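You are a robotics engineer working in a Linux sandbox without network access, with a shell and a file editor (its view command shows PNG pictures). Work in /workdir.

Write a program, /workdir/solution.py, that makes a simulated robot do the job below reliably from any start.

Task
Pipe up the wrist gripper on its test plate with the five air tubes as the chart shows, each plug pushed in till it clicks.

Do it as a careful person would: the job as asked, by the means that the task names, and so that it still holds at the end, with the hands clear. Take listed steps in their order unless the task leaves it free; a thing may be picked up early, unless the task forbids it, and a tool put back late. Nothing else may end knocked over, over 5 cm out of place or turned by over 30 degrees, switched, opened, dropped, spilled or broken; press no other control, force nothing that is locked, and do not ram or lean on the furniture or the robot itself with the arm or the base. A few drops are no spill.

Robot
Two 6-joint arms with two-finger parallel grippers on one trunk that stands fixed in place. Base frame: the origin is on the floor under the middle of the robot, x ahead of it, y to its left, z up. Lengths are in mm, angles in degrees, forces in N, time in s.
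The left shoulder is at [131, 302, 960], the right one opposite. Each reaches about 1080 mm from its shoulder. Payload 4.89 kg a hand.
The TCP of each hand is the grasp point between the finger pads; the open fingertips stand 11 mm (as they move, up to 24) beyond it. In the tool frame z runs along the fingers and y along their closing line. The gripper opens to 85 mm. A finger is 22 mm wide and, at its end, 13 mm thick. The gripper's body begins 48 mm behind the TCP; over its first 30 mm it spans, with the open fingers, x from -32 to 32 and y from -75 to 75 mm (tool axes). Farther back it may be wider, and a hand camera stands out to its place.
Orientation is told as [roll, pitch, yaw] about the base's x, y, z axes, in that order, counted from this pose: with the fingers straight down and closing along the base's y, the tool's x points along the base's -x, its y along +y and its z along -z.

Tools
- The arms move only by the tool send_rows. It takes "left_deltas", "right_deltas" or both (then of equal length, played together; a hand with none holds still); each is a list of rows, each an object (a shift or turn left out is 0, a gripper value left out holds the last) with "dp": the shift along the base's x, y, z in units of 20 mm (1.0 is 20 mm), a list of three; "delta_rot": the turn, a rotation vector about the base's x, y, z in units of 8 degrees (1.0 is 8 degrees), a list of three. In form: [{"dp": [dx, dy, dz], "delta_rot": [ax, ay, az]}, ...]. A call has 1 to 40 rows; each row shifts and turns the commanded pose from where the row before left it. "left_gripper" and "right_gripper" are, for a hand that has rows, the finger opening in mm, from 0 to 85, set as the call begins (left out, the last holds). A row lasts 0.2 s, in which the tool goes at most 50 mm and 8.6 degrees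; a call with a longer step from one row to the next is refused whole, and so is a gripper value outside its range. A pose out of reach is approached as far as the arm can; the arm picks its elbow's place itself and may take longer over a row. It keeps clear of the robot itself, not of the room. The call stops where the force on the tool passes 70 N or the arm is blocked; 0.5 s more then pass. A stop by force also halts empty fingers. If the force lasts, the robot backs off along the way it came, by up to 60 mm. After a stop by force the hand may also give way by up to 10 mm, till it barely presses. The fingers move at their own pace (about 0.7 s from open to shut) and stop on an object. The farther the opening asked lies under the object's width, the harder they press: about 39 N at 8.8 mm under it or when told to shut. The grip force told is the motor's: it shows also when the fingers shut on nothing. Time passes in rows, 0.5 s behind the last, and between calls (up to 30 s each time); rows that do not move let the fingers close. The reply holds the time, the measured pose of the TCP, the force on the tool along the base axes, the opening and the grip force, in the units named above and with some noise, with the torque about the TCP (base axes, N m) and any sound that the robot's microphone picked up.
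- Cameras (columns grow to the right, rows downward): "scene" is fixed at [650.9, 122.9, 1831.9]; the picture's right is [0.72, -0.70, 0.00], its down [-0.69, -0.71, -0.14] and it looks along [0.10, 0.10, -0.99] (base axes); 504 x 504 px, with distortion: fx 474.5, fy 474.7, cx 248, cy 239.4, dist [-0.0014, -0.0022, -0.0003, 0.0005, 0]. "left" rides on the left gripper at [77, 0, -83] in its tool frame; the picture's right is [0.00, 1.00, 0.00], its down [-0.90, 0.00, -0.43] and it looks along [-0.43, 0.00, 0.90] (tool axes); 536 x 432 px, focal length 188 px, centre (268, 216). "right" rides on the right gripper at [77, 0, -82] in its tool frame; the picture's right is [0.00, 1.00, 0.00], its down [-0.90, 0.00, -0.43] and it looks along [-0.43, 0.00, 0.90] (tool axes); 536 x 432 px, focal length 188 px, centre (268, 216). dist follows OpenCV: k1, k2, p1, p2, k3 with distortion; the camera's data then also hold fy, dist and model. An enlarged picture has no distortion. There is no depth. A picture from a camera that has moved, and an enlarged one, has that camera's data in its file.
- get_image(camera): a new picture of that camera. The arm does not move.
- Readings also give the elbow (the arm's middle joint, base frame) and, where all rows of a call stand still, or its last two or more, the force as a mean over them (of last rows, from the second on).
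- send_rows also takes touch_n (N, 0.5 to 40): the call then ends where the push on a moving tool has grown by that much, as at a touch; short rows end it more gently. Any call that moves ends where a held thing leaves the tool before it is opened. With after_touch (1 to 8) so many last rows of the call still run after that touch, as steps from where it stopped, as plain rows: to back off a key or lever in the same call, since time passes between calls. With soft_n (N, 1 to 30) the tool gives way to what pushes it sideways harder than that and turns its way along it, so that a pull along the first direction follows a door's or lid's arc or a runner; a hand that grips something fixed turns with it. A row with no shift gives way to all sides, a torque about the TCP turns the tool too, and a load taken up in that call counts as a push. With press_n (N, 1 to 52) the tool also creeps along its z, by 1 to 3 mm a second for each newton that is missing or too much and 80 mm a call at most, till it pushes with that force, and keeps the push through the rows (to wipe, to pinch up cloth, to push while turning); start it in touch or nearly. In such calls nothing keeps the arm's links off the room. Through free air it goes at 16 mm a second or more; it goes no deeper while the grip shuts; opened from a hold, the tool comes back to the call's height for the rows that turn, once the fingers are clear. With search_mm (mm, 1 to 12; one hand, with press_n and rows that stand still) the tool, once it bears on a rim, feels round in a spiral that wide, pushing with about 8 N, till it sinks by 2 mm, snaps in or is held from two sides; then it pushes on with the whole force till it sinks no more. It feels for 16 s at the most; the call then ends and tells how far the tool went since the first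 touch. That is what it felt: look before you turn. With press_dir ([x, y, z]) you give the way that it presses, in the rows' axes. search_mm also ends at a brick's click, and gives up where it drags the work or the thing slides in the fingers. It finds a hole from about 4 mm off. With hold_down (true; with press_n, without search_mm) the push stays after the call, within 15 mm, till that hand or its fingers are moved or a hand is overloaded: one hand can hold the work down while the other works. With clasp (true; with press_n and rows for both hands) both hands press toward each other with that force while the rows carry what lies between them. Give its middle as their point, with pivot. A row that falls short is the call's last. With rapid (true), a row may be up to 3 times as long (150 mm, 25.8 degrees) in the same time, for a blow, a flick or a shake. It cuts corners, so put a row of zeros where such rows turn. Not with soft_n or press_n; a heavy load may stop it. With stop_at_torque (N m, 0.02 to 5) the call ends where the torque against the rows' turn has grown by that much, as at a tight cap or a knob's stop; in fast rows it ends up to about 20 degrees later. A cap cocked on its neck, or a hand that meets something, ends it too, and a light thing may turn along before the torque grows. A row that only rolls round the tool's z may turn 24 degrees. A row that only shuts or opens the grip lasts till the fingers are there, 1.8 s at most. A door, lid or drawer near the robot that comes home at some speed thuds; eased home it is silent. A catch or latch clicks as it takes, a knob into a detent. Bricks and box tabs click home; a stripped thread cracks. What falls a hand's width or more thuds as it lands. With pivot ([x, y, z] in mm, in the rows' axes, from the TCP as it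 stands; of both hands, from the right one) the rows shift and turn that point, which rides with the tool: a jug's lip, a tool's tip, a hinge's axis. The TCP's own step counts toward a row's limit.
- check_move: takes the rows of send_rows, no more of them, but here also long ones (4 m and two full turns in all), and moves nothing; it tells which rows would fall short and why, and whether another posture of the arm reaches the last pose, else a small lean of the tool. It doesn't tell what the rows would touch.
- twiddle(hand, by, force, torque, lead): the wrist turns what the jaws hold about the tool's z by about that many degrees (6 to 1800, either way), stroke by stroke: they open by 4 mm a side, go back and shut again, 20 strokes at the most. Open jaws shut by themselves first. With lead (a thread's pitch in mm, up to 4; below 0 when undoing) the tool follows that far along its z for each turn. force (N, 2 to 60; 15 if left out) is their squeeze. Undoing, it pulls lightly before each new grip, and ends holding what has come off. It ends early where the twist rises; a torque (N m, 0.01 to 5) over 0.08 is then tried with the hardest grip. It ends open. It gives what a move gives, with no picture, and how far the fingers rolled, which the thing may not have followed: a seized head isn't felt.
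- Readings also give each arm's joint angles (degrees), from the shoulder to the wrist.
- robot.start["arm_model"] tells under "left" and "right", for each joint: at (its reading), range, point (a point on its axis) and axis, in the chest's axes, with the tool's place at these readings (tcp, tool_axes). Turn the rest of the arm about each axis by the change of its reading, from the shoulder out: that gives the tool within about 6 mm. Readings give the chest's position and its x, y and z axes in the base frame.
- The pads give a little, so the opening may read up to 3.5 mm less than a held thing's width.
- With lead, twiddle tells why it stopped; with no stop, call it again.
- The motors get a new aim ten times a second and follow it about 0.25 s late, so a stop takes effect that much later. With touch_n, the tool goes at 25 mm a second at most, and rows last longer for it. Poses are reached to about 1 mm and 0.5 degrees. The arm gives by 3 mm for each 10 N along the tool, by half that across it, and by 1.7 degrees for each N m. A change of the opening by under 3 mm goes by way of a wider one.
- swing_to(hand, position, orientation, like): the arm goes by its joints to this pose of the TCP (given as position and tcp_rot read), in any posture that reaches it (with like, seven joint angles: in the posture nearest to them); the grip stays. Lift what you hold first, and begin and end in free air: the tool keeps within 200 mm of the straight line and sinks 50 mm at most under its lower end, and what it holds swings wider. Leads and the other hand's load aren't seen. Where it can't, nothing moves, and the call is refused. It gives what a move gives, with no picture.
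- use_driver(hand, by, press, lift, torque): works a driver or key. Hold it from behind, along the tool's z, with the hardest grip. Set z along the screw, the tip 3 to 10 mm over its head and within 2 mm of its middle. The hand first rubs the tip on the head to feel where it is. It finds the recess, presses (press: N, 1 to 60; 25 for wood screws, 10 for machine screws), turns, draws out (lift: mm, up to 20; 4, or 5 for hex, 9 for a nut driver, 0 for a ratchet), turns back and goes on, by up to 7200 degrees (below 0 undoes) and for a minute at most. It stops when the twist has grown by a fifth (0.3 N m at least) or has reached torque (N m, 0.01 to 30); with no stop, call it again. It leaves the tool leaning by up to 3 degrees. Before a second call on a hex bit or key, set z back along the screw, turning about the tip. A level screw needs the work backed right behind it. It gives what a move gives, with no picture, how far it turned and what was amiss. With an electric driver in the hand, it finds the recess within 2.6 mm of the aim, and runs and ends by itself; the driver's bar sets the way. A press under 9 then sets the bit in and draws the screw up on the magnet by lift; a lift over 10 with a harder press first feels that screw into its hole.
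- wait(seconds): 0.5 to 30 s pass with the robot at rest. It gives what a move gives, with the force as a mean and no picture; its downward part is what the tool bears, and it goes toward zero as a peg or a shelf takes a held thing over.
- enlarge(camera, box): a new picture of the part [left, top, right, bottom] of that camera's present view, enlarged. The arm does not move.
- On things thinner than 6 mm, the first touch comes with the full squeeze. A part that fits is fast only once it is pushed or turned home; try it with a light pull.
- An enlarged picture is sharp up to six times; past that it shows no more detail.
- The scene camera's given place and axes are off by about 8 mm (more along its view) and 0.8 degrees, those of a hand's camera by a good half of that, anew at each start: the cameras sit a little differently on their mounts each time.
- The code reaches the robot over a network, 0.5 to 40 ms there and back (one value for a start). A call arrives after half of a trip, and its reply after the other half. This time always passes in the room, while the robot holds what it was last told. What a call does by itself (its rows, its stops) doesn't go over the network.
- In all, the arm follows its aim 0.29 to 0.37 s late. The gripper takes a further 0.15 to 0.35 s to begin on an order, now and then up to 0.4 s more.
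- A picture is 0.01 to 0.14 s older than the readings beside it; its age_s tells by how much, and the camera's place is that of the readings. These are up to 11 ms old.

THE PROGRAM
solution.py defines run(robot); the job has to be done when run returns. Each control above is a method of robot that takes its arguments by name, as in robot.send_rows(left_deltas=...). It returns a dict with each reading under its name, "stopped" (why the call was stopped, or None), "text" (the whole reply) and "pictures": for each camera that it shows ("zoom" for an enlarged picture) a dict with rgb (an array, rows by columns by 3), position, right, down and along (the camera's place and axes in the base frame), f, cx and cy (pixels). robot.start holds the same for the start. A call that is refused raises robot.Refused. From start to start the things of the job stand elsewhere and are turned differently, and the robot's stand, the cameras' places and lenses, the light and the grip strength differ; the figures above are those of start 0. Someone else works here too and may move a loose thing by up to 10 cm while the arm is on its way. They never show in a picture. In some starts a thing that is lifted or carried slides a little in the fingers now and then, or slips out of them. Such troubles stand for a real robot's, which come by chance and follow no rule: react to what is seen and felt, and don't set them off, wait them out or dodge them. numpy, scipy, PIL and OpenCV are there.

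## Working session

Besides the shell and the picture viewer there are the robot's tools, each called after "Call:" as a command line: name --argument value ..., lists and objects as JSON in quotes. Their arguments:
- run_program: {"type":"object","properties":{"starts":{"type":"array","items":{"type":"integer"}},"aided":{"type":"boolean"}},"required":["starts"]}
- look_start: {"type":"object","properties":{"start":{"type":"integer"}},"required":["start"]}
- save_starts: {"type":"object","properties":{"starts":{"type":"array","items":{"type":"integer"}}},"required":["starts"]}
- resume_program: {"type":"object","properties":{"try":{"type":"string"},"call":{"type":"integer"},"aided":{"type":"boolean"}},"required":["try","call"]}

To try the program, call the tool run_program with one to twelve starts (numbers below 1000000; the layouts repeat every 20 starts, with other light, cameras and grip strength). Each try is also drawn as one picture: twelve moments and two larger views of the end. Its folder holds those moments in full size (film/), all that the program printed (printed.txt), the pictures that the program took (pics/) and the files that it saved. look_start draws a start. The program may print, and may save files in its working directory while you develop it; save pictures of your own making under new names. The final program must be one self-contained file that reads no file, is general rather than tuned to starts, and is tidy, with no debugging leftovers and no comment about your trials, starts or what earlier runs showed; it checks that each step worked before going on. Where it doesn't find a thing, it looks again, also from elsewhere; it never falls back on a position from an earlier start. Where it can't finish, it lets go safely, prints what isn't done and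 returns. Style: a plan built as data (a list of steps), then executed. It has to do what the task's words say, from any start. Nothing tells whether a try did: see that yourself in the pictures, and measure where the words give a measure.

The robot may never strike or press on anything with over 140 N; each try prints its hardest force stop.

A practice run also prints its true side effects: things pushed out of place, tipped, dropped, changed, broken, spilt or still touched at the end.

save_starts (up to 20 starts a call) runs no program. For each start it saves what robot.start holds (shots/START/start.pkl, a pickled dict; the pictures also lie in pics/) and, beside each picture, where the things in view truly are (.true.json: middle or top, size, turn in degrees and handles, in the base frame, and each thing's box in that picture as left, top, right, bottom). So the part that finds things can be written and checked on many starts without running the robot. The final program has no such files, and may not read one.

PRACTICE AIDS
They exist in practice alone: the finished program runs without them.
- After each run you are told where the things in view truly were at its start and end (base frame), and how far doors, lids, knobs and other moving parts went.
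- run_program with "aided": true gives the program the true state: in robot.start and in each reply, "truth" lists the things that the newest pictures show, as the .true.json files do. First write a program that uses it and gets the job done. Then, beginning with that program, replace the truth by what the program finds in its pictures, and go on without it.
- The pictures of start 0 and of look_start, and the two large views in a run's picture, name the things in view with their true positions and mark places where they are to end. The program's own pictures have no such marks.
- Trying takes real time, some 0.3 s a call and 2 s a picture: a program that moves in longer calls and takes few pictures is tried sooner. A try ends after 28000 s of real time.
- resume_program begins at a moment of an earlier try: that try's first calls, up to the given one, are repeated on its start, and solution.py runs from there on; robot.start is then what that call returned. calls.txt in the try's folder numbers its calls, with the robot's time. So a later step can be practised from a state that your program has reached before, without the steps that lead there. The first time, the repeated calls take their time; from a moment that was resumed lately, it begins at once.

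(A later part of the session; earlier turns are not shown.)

View /workdir/runs/057_start412/film.png

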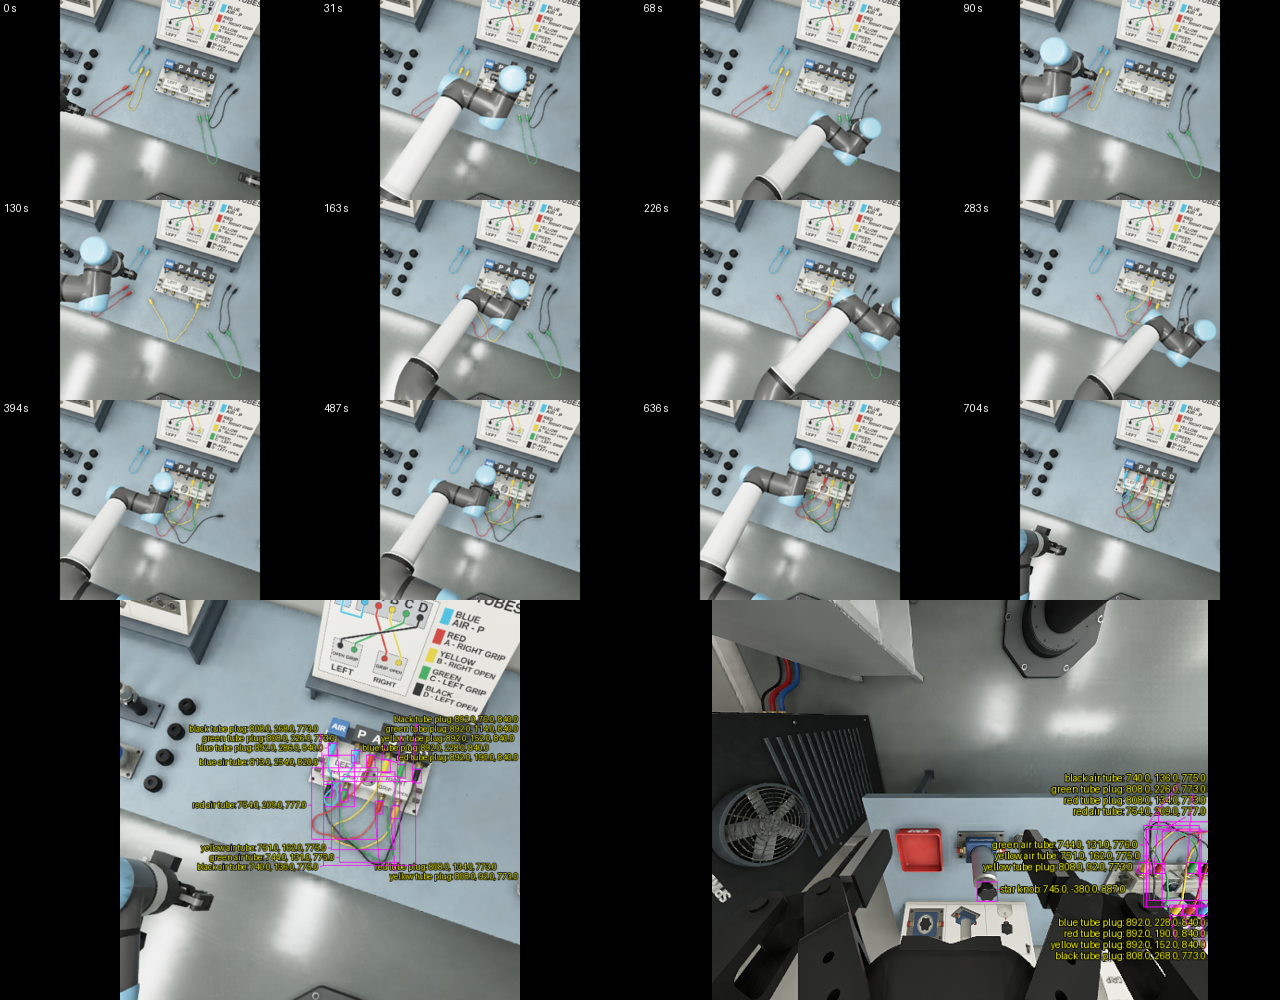

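Call:
run_program --starts '[422,423,424,425,427,428,429,430,446,451,472,478]'

```text
start 422: the program ran to its end; ended at 662 s after 411 calls; force stops 0; side effects: none; picture: runs/058_start422/film.png
truly, at the start (base frame, mm): blue air tube middle [689.0, 492.0, 743.0]; blue tube plug middle [765.0, 541.0, 747.0], turned -69.0 degrees; blue tube plug middle [778.0, 505.0, 747.0], turned -69.0 degrees; red air tube middle [836.0, 453.0, 743.0]; red tube plug middle [958.0, 483.0, 747.0], turned -85.0 degrees; red tube plug middle [961.0, 446.0, 747.0], turned -85.0 degrees; yellow air tube middle [762.0, 380.0, 743.0]; yellow tube plug middle [886.0, 401.0, 747.0], turned -89.0 degrees; yellow tube plug middle [886.0, 363.0, 747.0], turned -89.0 degrees; green air tube middle [857.0, -47.0, 743.0]; green tube plug middle [983.0, -13.0, 747.0], turned -83.0 degrees; green tube plug middle [988.0, -50.0, 747.0], turned -83.0 degrees; black air tube middle [708.0, -112.0, 743.0]; black tube plug middle [840.0, -86.0, 747.0], turned -88.0 degrees; black tube plug middle [844.0, -116.0, 747.0], turned -84.0 degrees; star knob middle [745.0, -380.0, 887.0], turned -90.0 degrees
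truly, at the end (base frame, mm): blue air tube middle [812.0, 253.0, 822.0]; blue tube plug middle [892.0, 228.0, 840.0], turned -90.0 degrees; blue tube plug middle [892.0, 286.0, 840.0], turned -90.0 degrees; red air tube middle [754.0, 209.0, 777.0]; red tube plug middle [892.0, 190.0, 840.0], turned -90.0 degrees; red tube plug middle [808.0, 134.0, 773.0], turned -90.0 degrees; yellow air tube middle [754.0, 167.0, 776.0]; yellow tube plug middle [892.0, 152.0, 840.0], turned -90.0 degrees; yellow tube plug middle [808.0, 92.0, 773.0], turned -90.0 degrees; green air tube middle [744.0, 131.0, 776.0]; green tube plug middle [808.0, 226.0, 773.0], turned -90.0 degrees; green tube plug middle [892.0, 114.0, 840.0], turned -90.0 degrees; black air tube middle [738.0, 143.0, 775.0]; black tube plug middle [808.0, 268.0, 773.0], turned -90.0 degrees; black tube plug middle [892.0, 76.0, 840.0], turned -90.0 degrees; star knob middle [745.0, -380.0, 887.0], turned -90.0 degrees
Taking the black tube: the fingers met something on the way down.

start 423: the program ran to its end; ended at 757 s after 470 calls; force stops 0; side effects: none; picture: runs/058_start423/film.png
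truly, at the start (base frame, mm): blue air tube middle [882.0, 494.0, 743.0]; blue tube plug middle [969.0, 469.0, 747.0], turned -118.0 degrees; blue tube plug middle [951.0, 436.0, 747.0], turned -118.0 degrees; red air tube middle [844.0, 409.0, 743.0]; red tube plug middle [959.0, 388.0, 747.0], turned -92.0 degrees; red tube plug middle [958.0, 350.0, 747.0], turned -92.0 degrees; yellow air tube middle [708.0, 354.0, 743.0]; yellow tube plug middle [828.0, 393.0, 747.0], turned -80.0 degrees; yellow tube plug middle [834.0, 355.0, 747.0], turned -80.0 degrees; green air tube middle [682.0, -86.0, 743.0]; green tube plug middle [783.0, -4.0, 747.0], turned -59.0 degrees; green tube plug middle [803.0, -37.0, 747.0], turned -59.0 degrees; black air tube middle [806.0, -193.0, 743.0]; black tube plug middle [910.0, -114.0, 747.0], turned -62.0 degrees; black tube plug middle [928.0, -148.0, 747.0], turned -62.0 degrees; knurled collet nut middle [680.0, 704.0, 753.0], turned 180.0 degrees
truly, at the end (base frame, mm): blue air tube middle [812.0, 254.0, 822.0]; blue tube plug middle [892.0, 228.0, 840.0], turned -90.0 degrees; blue tube plug middle [892.0, 286.0, 840.0], turned -90.0 degrees; red air tube middle [769.0, 224.0, 778.0]; red tube plug middle [892.0, 190.0, 840.0], turned -90.0 degrees; red tube plug middle [808.0, 134.0, 773.0], turned -90.0 degrees; yellow air tube middle [749.0, 157.0, 775.0]; yellow tube plug middle [892.0, 152.0, 840.0], turned -90.0 degrees; yellow tube plug middle [808.0, 92.0, 773.0], turned -90.0 degrees; green air tube middle [743.0, 132.0, 776.0]; green tube plug middle [808.0, 226.0, 773.0], turned -90.0 degrees; green tube plug middle [892.0, 114.0, 840.0], turned -90.0 degrees; black air tube middle [736.0, 146.0,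 774.0]; black tube plug middle [808.0, 268.0, 773.0], turned -90.0 degrees; black tube plug middle [892.0, 76.0, 840.0], turned -90.0 degrees; white element middle [725.0, -265.0, 776.0], turned -90.0 degrees
Taking the yellow tube: the hand does not get at the plug.
Taking the red tube: the hand does not get at the plug.

start 424: the program ran to its end; ended at 804 s after 522 calls; force stops 0; side effects: none; picture: runs/058_start424/film.png
truly, at the start (base frame, mm): blue air tube middle [914.0, 458.0, 743.0]; blue tube plug middle [999.0, 488.0, 747.0], turned -83.0 degrees; blue tube plug middle [1004.0, 450.0, 747.0], turned -83.0 degrees; red air tube middle [639.0, 481.0, 742.0]; red tube plug middle [763.0, 463.0, 747.0], turned -107.0 degrees; red tube plug middle [752.0, 427.0, 747.0], turned -107.0 degrees; yellow air tube middle [822.0, 394.0, 743.0]; yellow tube plug middle [941.0, 433.0, 747.0], turned -80.0 degrees; yellow tube plug middle [948.0, 396.0, 747.0], turned -80.0 degrees; green air tube middle [858.0, -49.0, 743.0]; green tube plug middle [981.0, -5.0, 747.0], turned -79.0 degrees; green tube plug middle [988.0, -42.0, 747.0], turned -79.0 degrees; black air tube middle [749.0, -108.0, 743.0]; black tube plug middle [884.0, -105.0, 747.0], turned -97.0 degrees; black tube plug middle [880.0, -143.0, 747.0], turned -97.0 degrees; white element middle [725.0, -265.0, 776.0], turned -90.0 degrees
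truly, at the end (base frame, mm): blue air tube middle [813.0, 254.0, 820.0]; blue tube plug middle [892.0, 228.0, 840.0], turned -91.0 degrees; blue tube plug middle [892.0, 286.0, 840.0], turned -90.0 degrees; red air tube middle [755.0, 209.0, 777.0]; red tube plug middle [892.0, 190.0, 840.0], turned -90.0 degrees; red tube plug middle [808.0, 134.0, 773.0], turned -90.0 degrees; yellow air tube middle [752.0, 163.0, 773.0]; yellow tube plug middle [892.0, 152.0, 840.0], turned -90.0 degrees; yellow tube plug middle [808.0, 92.0, 773.0], turned -90.0 degrees; green air tube middle [758.0, 128.0, 778.0]; green tube plug middle [892.0, 114.0, 840.0], turned -90.0 degrees; green tube plug middle [808.0, 226.0, 773.0], turned -90.0 degrees; black air tube middle [739.0, 143.0, 775.0]; black tube plug middle [808.0, 268.0, 773.0], turned -90.0 degrees; black tube plug middle [892.0, 76.0, 840.0], turned -90.0 degrees; star knob middle [745.0, -380.0, 887.0], turned -90.0 degrees
Taking the green tube: the hand does not get at the plug.
Taking the green tube: the hand does not get at the plug.
Taking the green tube: the hand does not get at the plug.
Taking the green tube: the tube is no longer there.
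Taking the green tube: the fingers shut to 0.0 mm.

start 425: the program ran to its end; ended at 669 s after 401 calls; force stops 0; side effects: none; picture: runs/058_start425/film.png
truly, at the start (base frame, mm): blue air tube middle [799.0, 549.0, 743.0]; blue tube plug middle [889.0, 561.0, 747.0], turned -95.0 degrees; blue tube plug middle [885.0, 523.0, 747.0], turned -95.0 degrees; red air tube middle [834.0, 391.0, 743.0]; red tube plug middle [959.0, 405.0, 747.0], turned -93.0 degrees; red tube plug middle [957.0, 367.0, 747.0], turned -93.0 degrees; yellow air tube middle [699.0, 327.0, 743.0]; yellow tube plug middle [808.0, 389.0, 747.0], turned -67.0 degrees; yellow tube plug middle [822.0, 354.0, 747.0], turned -69.0 degrees; green air tube middle [665.0, 33.0, 743.0]; green tube plug middle [794.0, 14.0, 747.0], turned -107.0 degrees; green tube plug middle [783.0, -23.0, 747.0], turned -107.0 degrees; black air tube middle [877.0, -166.0, 743.0]; black tube plug middle [994.0, -98.0, 747.0], turned -68.0 degrees; black tube plug middle [1009.0, -133.0, 747.0], turned -68.0 degrees; white element middle [725.0, -265.0, 776.0], turned -90.0 degrees
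truly, at the end (base frame, mm): blue air tube middle [812.0, 253.0, 822.0]; blue tube plug middle [892.0, 228.0, 840.0], turned -90.0 degrees; blue tube plug middle [892.0, 286.0, 840.0], turned -90.0 degrees; red air tube middle [753.0, 207.0, 776.0]; red tube plug middle [892.0, 190.0, 840.0], turned -90.0 degrees; red tube plug middle [808.0, 134.0, 773.0], turned -90.0 degrees; yellow air tube middle [756.0, 170.0, 776.0]; yellow tube plug middle [892.0, 152.0, 840.0], turned -90.0 degrees; yellow tube plug middle [808.0, 92.0, 773.0], turned -90.0 degrees; green air tube middle [743.0, 132.0, 776.0]; green tube plug middle [808.0, 226.0, 773.0], turned -90.0 degrees; green tube plug middle [892.0, 114.0, 840.0], turned -90.0 degrees; black air tube middle [738.0, 143.0, 775.0]; black tube plug middle [808.0, 268.0, 773.0], turned -90.0 degrees; black tube plug middle [892.0, 76.0, 840.0], turned -90.0 degrees; star knob middle [745.0, -380.0, 887.0], turned -90.0 degrees

start 427: the program ran to its end; ended at 973 s after 566 calls; force stops 0; side effects: none; picture: runs/058_start427/film.png
truly, at the start (base frame, mm): blue air tube middle [749.0, 545.0, 743.0]; blue tube plug middle [838.0, 565.0, 747.0], turned -89.0 degrees; blue tube plug middle [838.0, 527.0, 747.0], turned -89.0 degrees; red air tube middle [860.0, 418.0, 743.0]; red tube plug middle [970.0, 394.0, 747.0], turned -88.0 degrees; red tube plug middle [971.0, 357.0, 747.0], turned -88.0 degrees; yellow air tube middle [761.0, 388.0, 743.0]; yellow tube plug middle [886.0, 390.0, 747.0], turned -97.0 degrees; yellow tube plug middle [881.0, 353.0, 747.0], turned -97.0 degrees; green air tube middle [827.0, -34.0, 743.0]; green tube plug middle [953.0, 0.0, 747.0],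 turned -83.0 degrees; green tube plug middle [958.0, -37.0, 747.0], turned -83.0 degrees; black air tube middle [755.0, -195.0, 743.0]; black tube plug middle [861.0, -114.0, 747.0], turned -54.0 degrees; black tube plug middle [883.0, -145.0, 747.0], turned -54.0 degrees; star knob middle [745.0, -380.0, 887.0], turned -90.0 degrees
truly, at the end (base frame, mm): blue air tube middle [812.0, 252.0, 823.0]; blue tube plug middle [892.0, 228.0, 840.0], turned -89.0 degrees; blue tube plug middle [892.0, 286.0, 840.0], turned -90.0 degrees; red air tube middle [795.0, 242.0, 781.0]; red tube plug middle [892.0, 190.0, 840.0], turned -90.0 degrees; red tube plug middle [808.0, 134.0, 773.0], turned -90.0 degrees; yellow air tube middle [755.0, 167.0, 776.0]; yellow tube plug middle [892.0, 152.0, 840.0], turned -90.0 degrees; yellow tube plug middle [808.0, 92.0, 773.0], turned -90.0 degrees; green air tube middle [744.0, 131.0, 776.0]; green tube plug middle [808.0, 226.0, 773.0], turned -90.0 degrees; green tube plug middle [892.0, 114.0, 840.0], turned -90.0 degrees; black air tube middle [738.0, 147.0, 776.0]; black tube plug middle [808.0, 268.0, 773.0], turned -90.0 degrees; black tube plug middle [892.0, 76.0, 840.0], turned -90.0 degrees; star knob middle [745.0, -380.0, 887.0], turned -90.0 degrees

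start 428: the program ran to its end; ended at 765 s after 438 calls; force stops 0; side effects: none; picture: runs/058_start428/film.png
truly, at the start (base frame, mm): blue air tube middle [924.0, 448.0, 744.0]; blue tube plug middle [1007.0, 469.0, 747.0], turned -78.0 degrees; blue tube plug middle [1015.0, 431.0, 747.0], turned -78.0 degrees; red air tube middle [803.0, 480.0, 743.0]; red tube plug middle [927.0, 504.0, 747.0], turned -88.0 degrees; red tube plug middle [928.0, 466.0, 747.0], turned -88.0 degrees; yellow air tube middle [783.0, 354.0, 743.0]; yellow tube plug middle [899.0, 401.0, 747.0], turned -76.0 degrees; yellow tube plug middle [908.0, 365.0, 747.0], turned -76.0 degrees; green air tube middle [864.0, 11.0, 743.0]; green tube plug middle [996.0, 17.0, 747.0], turned -104.0 degrees; green tube plug middle [987.0, -19.0, 747.0], turned -104.0 degrees; black air tube middle [805.0, -163.0, 743.0]; black tube plug middle [922.0, -95.0, 747.0], turned -68.0 degrees; black tube plug middle [937.0, -130.0, 747.0], turned -68.0 degrees; white element middle [725.0, -265.0, 776.0], turned -90.0 degrees
truly, at the end (base frame, mm): blue air tube middle [814.0, 251.0, 821.0]; blue tube plug middle [892.0, 228.0, 840.0], turned -90.0 degrees; blue tube plug middle [892.0, 286.0, 840.0], turned -90.0 degrees; red air tube middle [755.0, 208.0, 777.0]; red tube plug middle [892.0, 190.0, 840.0], turned -90.0 degrees; red tube plug middle [808.0, 134.0, 773.0], turned -90.0 degrees; yellow air tube middle [755.0, 167.0, 776.0]; yellow tube plug middle [892.0, 152.0, 840.0], turned -90.0 degrees; yellow tube plug middle [808.0, 92.0, 773.0], turned -90.0 degrees; green air tube middle [748.0, 124.0, 776.0]; green tube plug middle [808.0, 226.0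, 773.0], turned -90.0 degrees; green tube plug middle [892.0, 114.0, 840.0], turned -90.0 degrees; black air tube middle [738.0, 143.0, 775.0]; black tube plug middle [808.0, 268.0, 773.0], turned -90.0 degrees; black tube plug middle [892.0, 76.0, 840.0], turned -90.0 degrees; filter canister middle [745.0, -380.0, 827.0], turned -90.0 degrees

start 429: the program ran to its end; ended at 595 s after 371 calls; force stops 0; side effects: none; picture: runs/058_start429/film.png
truly, at the start (base frame, mm): blue air tube middle [886.0, 549.0, 743.0]; blue tube plug middle [976.0, 534.0, 747.0], turned -111.0 degrees; blue tube plug middle [962.0, 499.0, 747.0], turned -111.0 degrees; red air tube middle [746.0, 460.0, 743.0]; red tube plug middle [871.0, 471.0, 747.0], turned -94.0 degrees; red tube plug middle [868.0, 433.0, 747.0], turned -94.0 degrees; yellow air tube middle [674.0, 319.0, 743.0]; yellow tube plug middle [774.0, 395.0, 747.0], turned -61.0 degrees; yellow tube plug middle [792.0, 362.0, 747.0], turned -61.0 degrees; green air tube middle [664.0, -35.0, 744.0]; green tube plug middle [791.0, -5.0, 747.0], turned -85.0 degrees; green tube plug middle [794.0, -42.0, 747.0], turned -85.0 degrees; black air tube middle [814.0, -49.0, 743.0]; black tube plug middle [949.0, -35.0, 747.0], turned -92.0 degrees; black tube plug middle [948.0, -73.0, 747.0], turned -92.0 degrees; white element middle [725.0, -265.0, 776.0], turned -90.0 degrees
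truly, at the end (base frame, mm): blue air tube middle [812.0, 254.0, 822.0]; blue tube plug middle [892.0, 228.0, 840.0], turned -91.0 degrees; blue tube plug middle [892.0, 286.0, 840.0], turned -90.0 degrees; red air tube middle [754.0, 208.0, 777.0]; red tube plug middle [892.0, 190.0, 840.0], turned -90.0 degrees; red tube plug middle [808.0, 134.0, 773.0], turned -90.0 degrees; yellow air tube middle [755.0, 167.0, 775.0]; yellow tube plug middle [892.0, 152.0, 840.0], turned -90.0 degrees; yellow tube plug middle [808.0, 92.0, 773.0], turned -90.0 degrees; green air tube middle [745.0, 131.0, 776.0]; green tube plug middle [808.0, 226.0, 773.0], turned -90.0 degrees; green tube plug middle [892.0, 114.0, 840.0], turned -90.0 degrees; black air tube middle [739.0, 143.0, 775.0]; black tube plug middle [808.0, 268.0, 773.0], turned -90.0 degrees; black tube plug middle [892.0, 76.0, 840.0], turned -90.0 degrees; star knob middle [745.0, -380.0, 887.0], turned -90.0 degrees

start 430: the program ran to its end; ended at 933 s after 614 calls; force stops 0; side effects: green tube a on the floor; green tube b on the floor; picture: runs/058_start430/film.png
truly, at the start (base frame, mm): blue air tube middle [692.0, 520.0, 743.0]; blue tube plug middle [780.0, 543.0, 747.0], turned -87.0 degrees; blue tube plug middle [781.0, 505.0, 747.0], turned -87.0 degrees; red air tube middle [770.0, 451.0, 743.0]; red tube plug middle [892.0, 479.0, 747.0], turned -86.0 degrees; red tube plug middle [895.0, 441.0, 747.0], turned -86.0 degrees; yellow air tube middle [883.0, 350.0, 743.0]; yellow tube plug middle [1001.0, 361.0, 747.0], turned -81.0 degrees; yellow tube plug middle [1007.0, 324.0, 747.0], turned -81.0 degrees; green air tube middle [644.0, 162.0, 743.0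]; green tube plug middle [766.0, 117.0, 747.0], turned -118.0 degrees; green tube plug middle [748.0, 83.0, 747.0], turned -118.0 degrees; black air tube middle [838.0, -43.0, 743.0]; black tube plug middle [973.0, -58.0, 747.0], turned -105.0 degrees; black tube plug middle [964.0, -95.0, 747.0], turned -105.0 degrees; white element middle [725.0, -265.0, 776.0], turned -90.0 degrees
truly, at the end (base frame, mm): blue air tube middle [812.0, 252.0, 822.0]; blue tube plug middle [892.0, 228.0, 840.0], turned -90.0 degrees; blue tube plug middle [892.0, 286.0, 840.0], turned -90.0 degrees; red air tube middle [754.0, 207.0, 777.0]; red tube plug middle [892.0, 190.0, 840.0], turned -90.0 degrees; red tube plug middle [808.0, 134.0, 773.0], turned -90.0 degrees; yellow air tube middle [771.0, 188.0, 779.0]; yellow tube plug middle [892.0, 152.0, 840.0], turned -90.0 degrees; yellow tube plug middle [808.0, 92.0, 773.0], turned -90.0 degrees; green air tube middle [572.0, -364.0, 4.0]; green tube plug middle [551.0, -230.0, 7.0], turned -150.0 degrees; green tube plug middle [500.0, -263.0, 7.0], turned -174.0 degrees; black air tube middle [739.0, 143.0, 775.0]; black tube plug middle [808.0, 268.0, 773.0], turned -90.0 degrees; black tube plug middle [892.0, 76.0, 840.0], turned -90.0 degrees; star knob middle [745.0, -380.0, 887.0], turned -90.0 degrees
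Taking the yellow tube: the hand does not get at the plug.
Taking the yellow tube: the fingers met something on the way down.
Taking the yellow tube: the fingers met something on the way down.
The green tube to LEFT GRIP: no green plug could be taken.
The green tube to LEFT GRIP: no green plug could be taken.
The green tube to LEFT GRIP: no green plug could be taken.
The green tube to LEFT GRIP: no green plug could be taken.
The green tube to LEFT GRIP: no green plug could be taken.
The green tube to LEFT GRIP: no green plug could be taken.
The green tube to LEFT GRIP: no green plug could be taken.
The green tube to LEFT GRIP: no green plug could be taken.
The green tube to LEFT GRIP: no green plug could be taken.
Not done: the green tube to LEFT GRIP.
Not done: the green tube to C.

start 446: the program ran to its end; ended at 753 s after 458 calls; force stops 0; side effects: none; picture: runs/058_start446/film.png
truly, at the start (base frame, mm): blue air tube middle [885.0, 565.0, 743.0]; blue tube plug middle [975.0, 577.0, 747.0], turned -95.0 degrees; blue tube plug middle [972.0, 539.0, 747.0], turned -95.0 degrees; red air tube middle [855.0, 511.0, 743.0]; red tube plug middle [977.0, 478.0, 747.0], turned -114.0 degrees; red tube plug middle [961.0, 443.0, 747.0], turned -114.0 degrees; yellow air tube middle [718.0, 415.0, 743.0]; yellow tube plug middle [841.0, 442.0, 747.0], turned -86.0 degrees; yellow tube plug middle [843.0, 404.0, 747.0], turned -86.0 degrees; green air tube middle [635.0, 178.0, 742.0]; green tube plug middle [762.0, 148.0, 747.0], turned -112.0 degrees; green tube plug middle [748.0, 112.0, 747.0], turned -112.0 degrees; black air tube middle [895.0, -92.0, 743.0]; black tube plug middle [1015.0, -29.0, 747.0], turned -70.0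 degrees; black tube plug middle [1028.0, -64.0, 747.0], turned -70.0 degrees; white element middle [725.0, -215.0, 776.0], turned -90.0 degrees
truly, at the end (base frame, mm): blue air tube middle [813.0, 303.0, 819.0]; blue tube plug middle [892.0, 278.0, 840.0], turned -90.0 degrees; blue tube plug middle [892.0, 336.0, 840.0], turned -90.0 degrees; red air tube middle [750.0, 255.0, 777.0]; red tube plug middle [892.0, 240.0, 840.0], turned -90.0 degrees; red tube plug middle [808.0, 184.0, 773.0], turned -91.0 degrees; yellow air tube middle [755.0, 221.0, 774.0]; yellow tube plug middle [892.0, 202.0, 840.0], turned -90.0 degrees; yellow tube plug middle [808.0, 142.0, 773.0], turned -90.0 degrees; green air tube middle [744.0, 181.0, 776.0]; green tube plug middle [808.0, 276.0, 773.0], turned -90.0 degrees; green tube plug middle [892.0, 164.0, 840.0], turned -90.0 degrees; black air tube middle [739.0, 192.0, 776.0]; black tube plug middle [808.0, 318.0, 773.0], turned -90.0 degrees; black tube plug middle [892.0, 126.0, 840.0], turned -90.0 degrees; scrap tray middle [755.0, -500.0, 755.0], turned -90.0 degrees

start 451: the program ran to its end; ended at 864 s after 511 calls; force stops 0; side effects: none; picture: runs/058_start451/film.png
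truly, at the start (base frame, mm): blue air tube middle [882.0, 504.0, 743.0]; blue tube plug middle [965.0, 532.0, 747.0], turned -76.0 degrees; blue tube plug middle [974.0, 495.0, 747.0], turned -76.0 degrees; red air tube middle [776.0, 456.0, 743.0]; red tube plug middle [901.0, 478.0, 747.0], turned -89.0 degrees; red tube plug middle [900.0, 440.0, 747.0], turned -92.0 degrees; yellow air tube middle [832.0, 428.0, 744.0]; yellow tube plug middle [954.0, 401.0, 747.0], turned -111.0 degrees; yellow tube plug middle [939.0, 361.0, 747.0], turned -116.0 degrees; green air tube middle [668.0, -58.0, 743.0]; green tube plug middle [774.0, 18.0, 747.0], turned -63.0 degrees; green tube plug middle [791.0, -16.0, 747.0], turned -63.0 degrees; black air tube middle [796.0, -44.0, 743.0]; black tube plug middle [928.0, -23.0, 747.0], turned -88.0 degrees; black tube plug middle [929.0, -61.0, 747.0], turned -88.0 degrees; white element middle [725.0, -265.0, 776.0], turned -90.0 degrees
truly, at the end (base frame, mm): blue air tube middle [812.0, 252.0, 822.0]; blue tube plug middle [892.0, 228.0, 840.0], turned -90.0 degrees; blue tube plug middle [892.0, 286.0, 840.0], turned -90.0 degrees; red air tube middle [753.0, 205.0, 777.0]; red tube plug middle [892.0, 190.0, 840.0], turned -90.0 degrees; red tube plug middle [808.0, 134.0, 773.0], turned -90.0 degrees; yellow air tube middle [772.0, 175.0, 784.0]; yellow tube plug middle [892.0, 152.0, 840.0], turned -90.0 degrees; yellow tube plug middle [808.0, 92.0, 773.0], turned -90.0 degrees; green air tube middle [744.0, 132.0, 775.0]; green tube plug middle [808.0, 226.0, 773.0], turned -90.0 degrees; green tube plug middle [892.0, 114.0, 840.0], turned -90.0 degrees; black air tube middle [737.0, 152.0, 773.0];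 black tube plug middle [808.0, 268.0, 773.0], turned -90.0 degrees; black tube plug middle [892.0, 76.0, 840.0], turned -90.0 degrees; star knob middle [745.0, -380.0, 887.0], turned -90.0 degrees
Taking the black tube: the hand does not get at the plug.

start 472: the program ran to its end; ended at 570 s after 366 calls; force stops 0; side effects: none; picture: runs/058_start472/film.png
truly, at the start (base frame, mm): blue air tube middle [929.0, 464.0, 743.0]; blue tube plug middle [1019.0, 468.0, 747.0], turned -100.0 degrees; blue tube plug middle [1013.0, 430.0, 747.0], turned -100.0 degrees; red air tube middle [675.0, 528.0, 743.0]; red tube plug middle [787.0, 471.0, 747.0], turned -126.0 degrees; red tube plug middle [765.0, 440.0, 747.0], turned -126.0 degrees; yellow air tube middle [778.0, 408.0, 743.0]; yellow tube plug middle [904.0, 425.0, 747.0], turned -96.0 degrees; yellow tube plug middle [900.0, 387.0, 747.0], turned -96.0 degrees; green air tube middle [649.0, -15.0, 743.0]; green tube plug middle [754.0, 63.0, 747.0], turned -62.0 degrees; green tube plug middle [772.0, 29.0, 747.0], turned -62.0 degrees; black air tube middle [831.0, -23.0, 743.0]; black tube plug middle [967.0, -43.0, 747.0], turned -121.0 degrees; black tube plug middle [947.0, -76.0, 747.0], turned -121.0 degrees; knurled collet nut middle [680.0, 704.0, 753.0], turned 180.0 degrees
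truly, at the end (base frame, mm): blue air tube middle [814.0, 254.0, 818.0]; blue tube plug middle [892.0, 228.0, 840.0], turned -90.0 degrees; blue tube plug middle [892.0, 286.0, 840.0], turned -90.0 degrees; red air tube middle [754.0, 208.0, 777.0]; red tube plug middle [892.0, 190.0, 840.0], turned -90.0 degrees; red tube plug middle [808.0, 134.0, 773.0], turned -90.0 degrees; yellow air tube middle [752.0, 163.0, 776.0]; yellow tube plug middle [892.0, 152.0, 840.0], turned -90.0 degrees; yellow tube plug middle [808.0, 92.0, 773.0], turned -90.0 degrees; green air tube middle [744.0, 131.0, 776.0]; green tube plug middle [808.0, 226.0, 773.0], turned -90.0 degrees; green tube plug middle [892.0, 114.0, 840.0], turned -90.0 degrees; black air tube middle [740.0, 137.0, 776.0]; black tube plug middle [808.0, 268.0, 773.0], turned -90.0 degrees; black tube plug middle [892.0, 76.0, 840.0], turned -90.0 degrees; star knob middle [745.0, -380.0, 887.0], turned -90.0 degrees

start 478: the program ran to its end; ended at 662 s after 400 calls; force stops 0; side effects: none; picture: runs/058_start478/film.png
truly, at the start (base frame, mm): blue air tube middle [814.0, 567.0, 743.0]; blue tube plug middle [905.0, 560.0, 747.0], turned -106.0 degrees; blue tube plug middle [894.0, 524.0, 747.0], turned -106.0 degrees; red air tube middle [879.0, 511.0, 743.0]; red tube plug middle [989.0, 454.0, 747.0], turned -123.0 degrees; red tube plug middle [968.0, 422.0, 747.0], turned -123.0 degrees; yellow air tube middle [773.0, 414.0, 743.0]; yellow tube plug middle [895.0, 445.0, 747.0], turned -84.0 degrees; yellow tube plug middle [898.0, 407.0, 747.0], turned -84.0 degrees; green air tube middle [860.0, -7.0, 743.0]; green tube plug middle [989.0, 12.0, 747.0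], turned -90.0 degrees; green tube plug middle [989.0, -26.0, 747.0], turned -90.0 degrees; black air tube middle [836.0, -109.0, 743.0]; black tube plug middle [971.0, -96.0, 747.0], turned -93.0 degrees; black tube plug middle [970.0, -134.0, 747.0], turned -93.0 degrees; knurled collet nut middle [680.0, 704.0, 753.0], turned 180.0 degrees
truly, at the end (base frame, mm): blue air tube middle [811.0, 253.0, 825.0]; blue tube plug middle [892.0, 228.0, 840.0], turned -89.0 degrees; blue tube plug middle [892.0, 286.0, 840.0], turned -90.0 degrees; red air tube middle [754.0, 210.0, 777.0]; red tube plug middle [892.0, 190.0, 840.0], turned -90.0 degrees; red tube plug middle [808.0, 134.0, 773.0], turned -90.0 degrees; yellow air tube middle [748.0, 153.0, 775.0]; yellow tube plug middle [892.0, 152.0, 840.0], turned -90.0 degrees; yellow tube plug middle [808.0, 92.0, 773.0], turned -90.0 degrees; green air tube middle [744.0, 130.0, 776.0]; green tube plug middle [808.0, 226.0, 773.0], turned -90.0 degrees; green tube plug middle [892.0, 114.0, 840.0], turned -90.0 degrees; black air tube middle [738.0, 143.0, 776.0]; black tube plug middle [808.0, 268.0, 773.0], turned -90.0 degrees; black tube plug middle [892.0, 76.0, 840.0], turned -90.0 degrees; star knob middle [745.0, -380.0, 887.0], turned -90.0 degrees
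```

```bash
cd /workdir; md5sum solution.py final_v3.txt; ls runs/058_start430 runs/058_start430/film; ls runs/058_start430/pics | wc -l; head -c 2500 runs/058_start430/calls.txt; echo; grep -n -i "thud" runs/058_start430/calls.txt | head; ls src; cat mk.sh; wc -l src/*
```

```text
7944aa6705201650e05c156893205279  solution.py
7944aa6705201650e05c156893205279  final_v3.txt
runs/058_start430:
calls.txt
film
film.png
pics
printed.txt
solution.py

runs/058_start430/film:
00_0s.png
01_46s.png
02_88s.png
03_122s.png
04_172s.png
05_244s.png
06_304s.png
07_423s.png
08_580s.png
09_715s.png
10_835s.png
11_933s.png
304
1 2.6 s send_rows
2 10.7 s send_rows
3 10.7 s enlarge
4 14.5 s send_rows
5 14.5 s enlarge
6 17.9 s send_rows
7 17.9 s enlarge
8 20.1 s send_rows
9 20.1 s enlarge
10 22.2 s send_rows
11 22.3 s enlarge
12 25.6 s send_rows
13 25.6 s enlarge
14 28.3 s send_rows
15 28.3 s enlarge
16 30.3 s send_rows
17 30.3 s enlarge
18 32.1 s send_rows
19 32.1 s enlarge
20 34.8 s send_rows
21 38.8 s send_rows
22 38.8 s enlarge
23 40.8 s send_rows
24 40.8 s enlarge
25 43.6 s send_rows
26 43.6 s enlarge
27 46.2 s send_rows
28 46.2 s enlarge
29 48.7 s send_rows
30 48.8 s enlarge
31 52.6 s send_rows
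32 56.0 s send_rows
33 56.0 s enlarge
34 58.4 s send_rows
35 58.4 s enlarge
36 61.7 s send_rows
37 62.9 s send_rows
38 62.9 s enlarge
39 63.7 s send_rows
40 65.2 s send_rows
41 66.1 s send_rows
42 68.0 s send_rows
43 69.2 s send_rows
44 71.1 s send_rows
45 72.5 s send_rows
46 81.7 s send_rows
47 82.7 s send_rows
48 84.7 s send_rows
49 86.5 s send_rows
50 88.3 s send_rows
51 88.3 s enlarge
52 90.6 s send_rows
53 90.7 s enlarge
54 93.6 s send_rows
55 95.4 s send_rows
56 95.4 s enlarge
57 96.3 s send_rows
58 97.7 s send_rows
59 98.7 s send_rows
60 100.5 s send_rows
61 101.7 s send_rows
62 103.9 s send_rows
63 105.3 s send_rows
64 108.8 s send_rows
65 109.8 s send_rows
66 111.8 s send_rows
67 113.6 s send_rows
68 115.6 s send_rows
69 115.6 s enlarge
70 118.0 s send_rows
71 118.0 s enlarge
72 122.2 s send_rows
73 124.8 s send_rows
74 124.8 s enlarge
75 125.7 s send_rows
76 127.1 s send_rows
77 128.1 s send_rows
78 129.9 s send_rows
79 131.1 s send_rows
80 132.8 s send_rows
81 134.2 s send_rows
82 137.1 s send_rows
83 138.1 s send_rows
84 140.1 s send_rows
85 141.9 s send_rows
86 145.6 s send_rows
87 145.6 s enlarge
88 149.2 s send_rows
89 149.2 s enlarge
90 153.2 s send_rows
91 155.0 s send_rows
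92 155.0 s enlarge
93 155.8 s send_rows
94 157.2 s send_rows
95 158.2 s send_rows
96 160.0 s send_rows
97 161.2 s send_rows
98 163.2 s send_rows
99 164.6 s send_rows
100 169.2 s send_rows
101 170.2 s send_rows
102 172.0 s send_rows
103 173.8 s send_rows
104 175.2 s send_rows
105 175.2 s enlarge
106 179.6 s send_rows
107 179.6 s enlarge
108 184.3 s send_rows
109 186.1 s send_rows
110 186.1 s enlarge
111 186.9 s send_rows
112 188.3 s send_rows
113 189.3 s send_rows
114 191.1 s send_rows
115 192.3 s send_rows
116 194.3 s send_rows
117 195.7 s send_rows
118 197.8 s send_rows
119 198.9 s send_rows
120 200.7 s send_rows
121 202.5 s send_rows
122 204.9 s send_rows
123 204.9 s enlarge
124 208.0 s send_rows

a_head.py
b_arm.py
c_rig.py
d_plug.py
e_job.py
cd /workdir; cat src/[a-e]_*.py > core.py; cat core.py $1 > solution.py; python3 -c "import solution"
  214 src/a_head.py
  148 src/b_arm.py
  124 src/c_rig.py
  261 src/d_plug.py
  905 src/e_job.py
 1652 total
```

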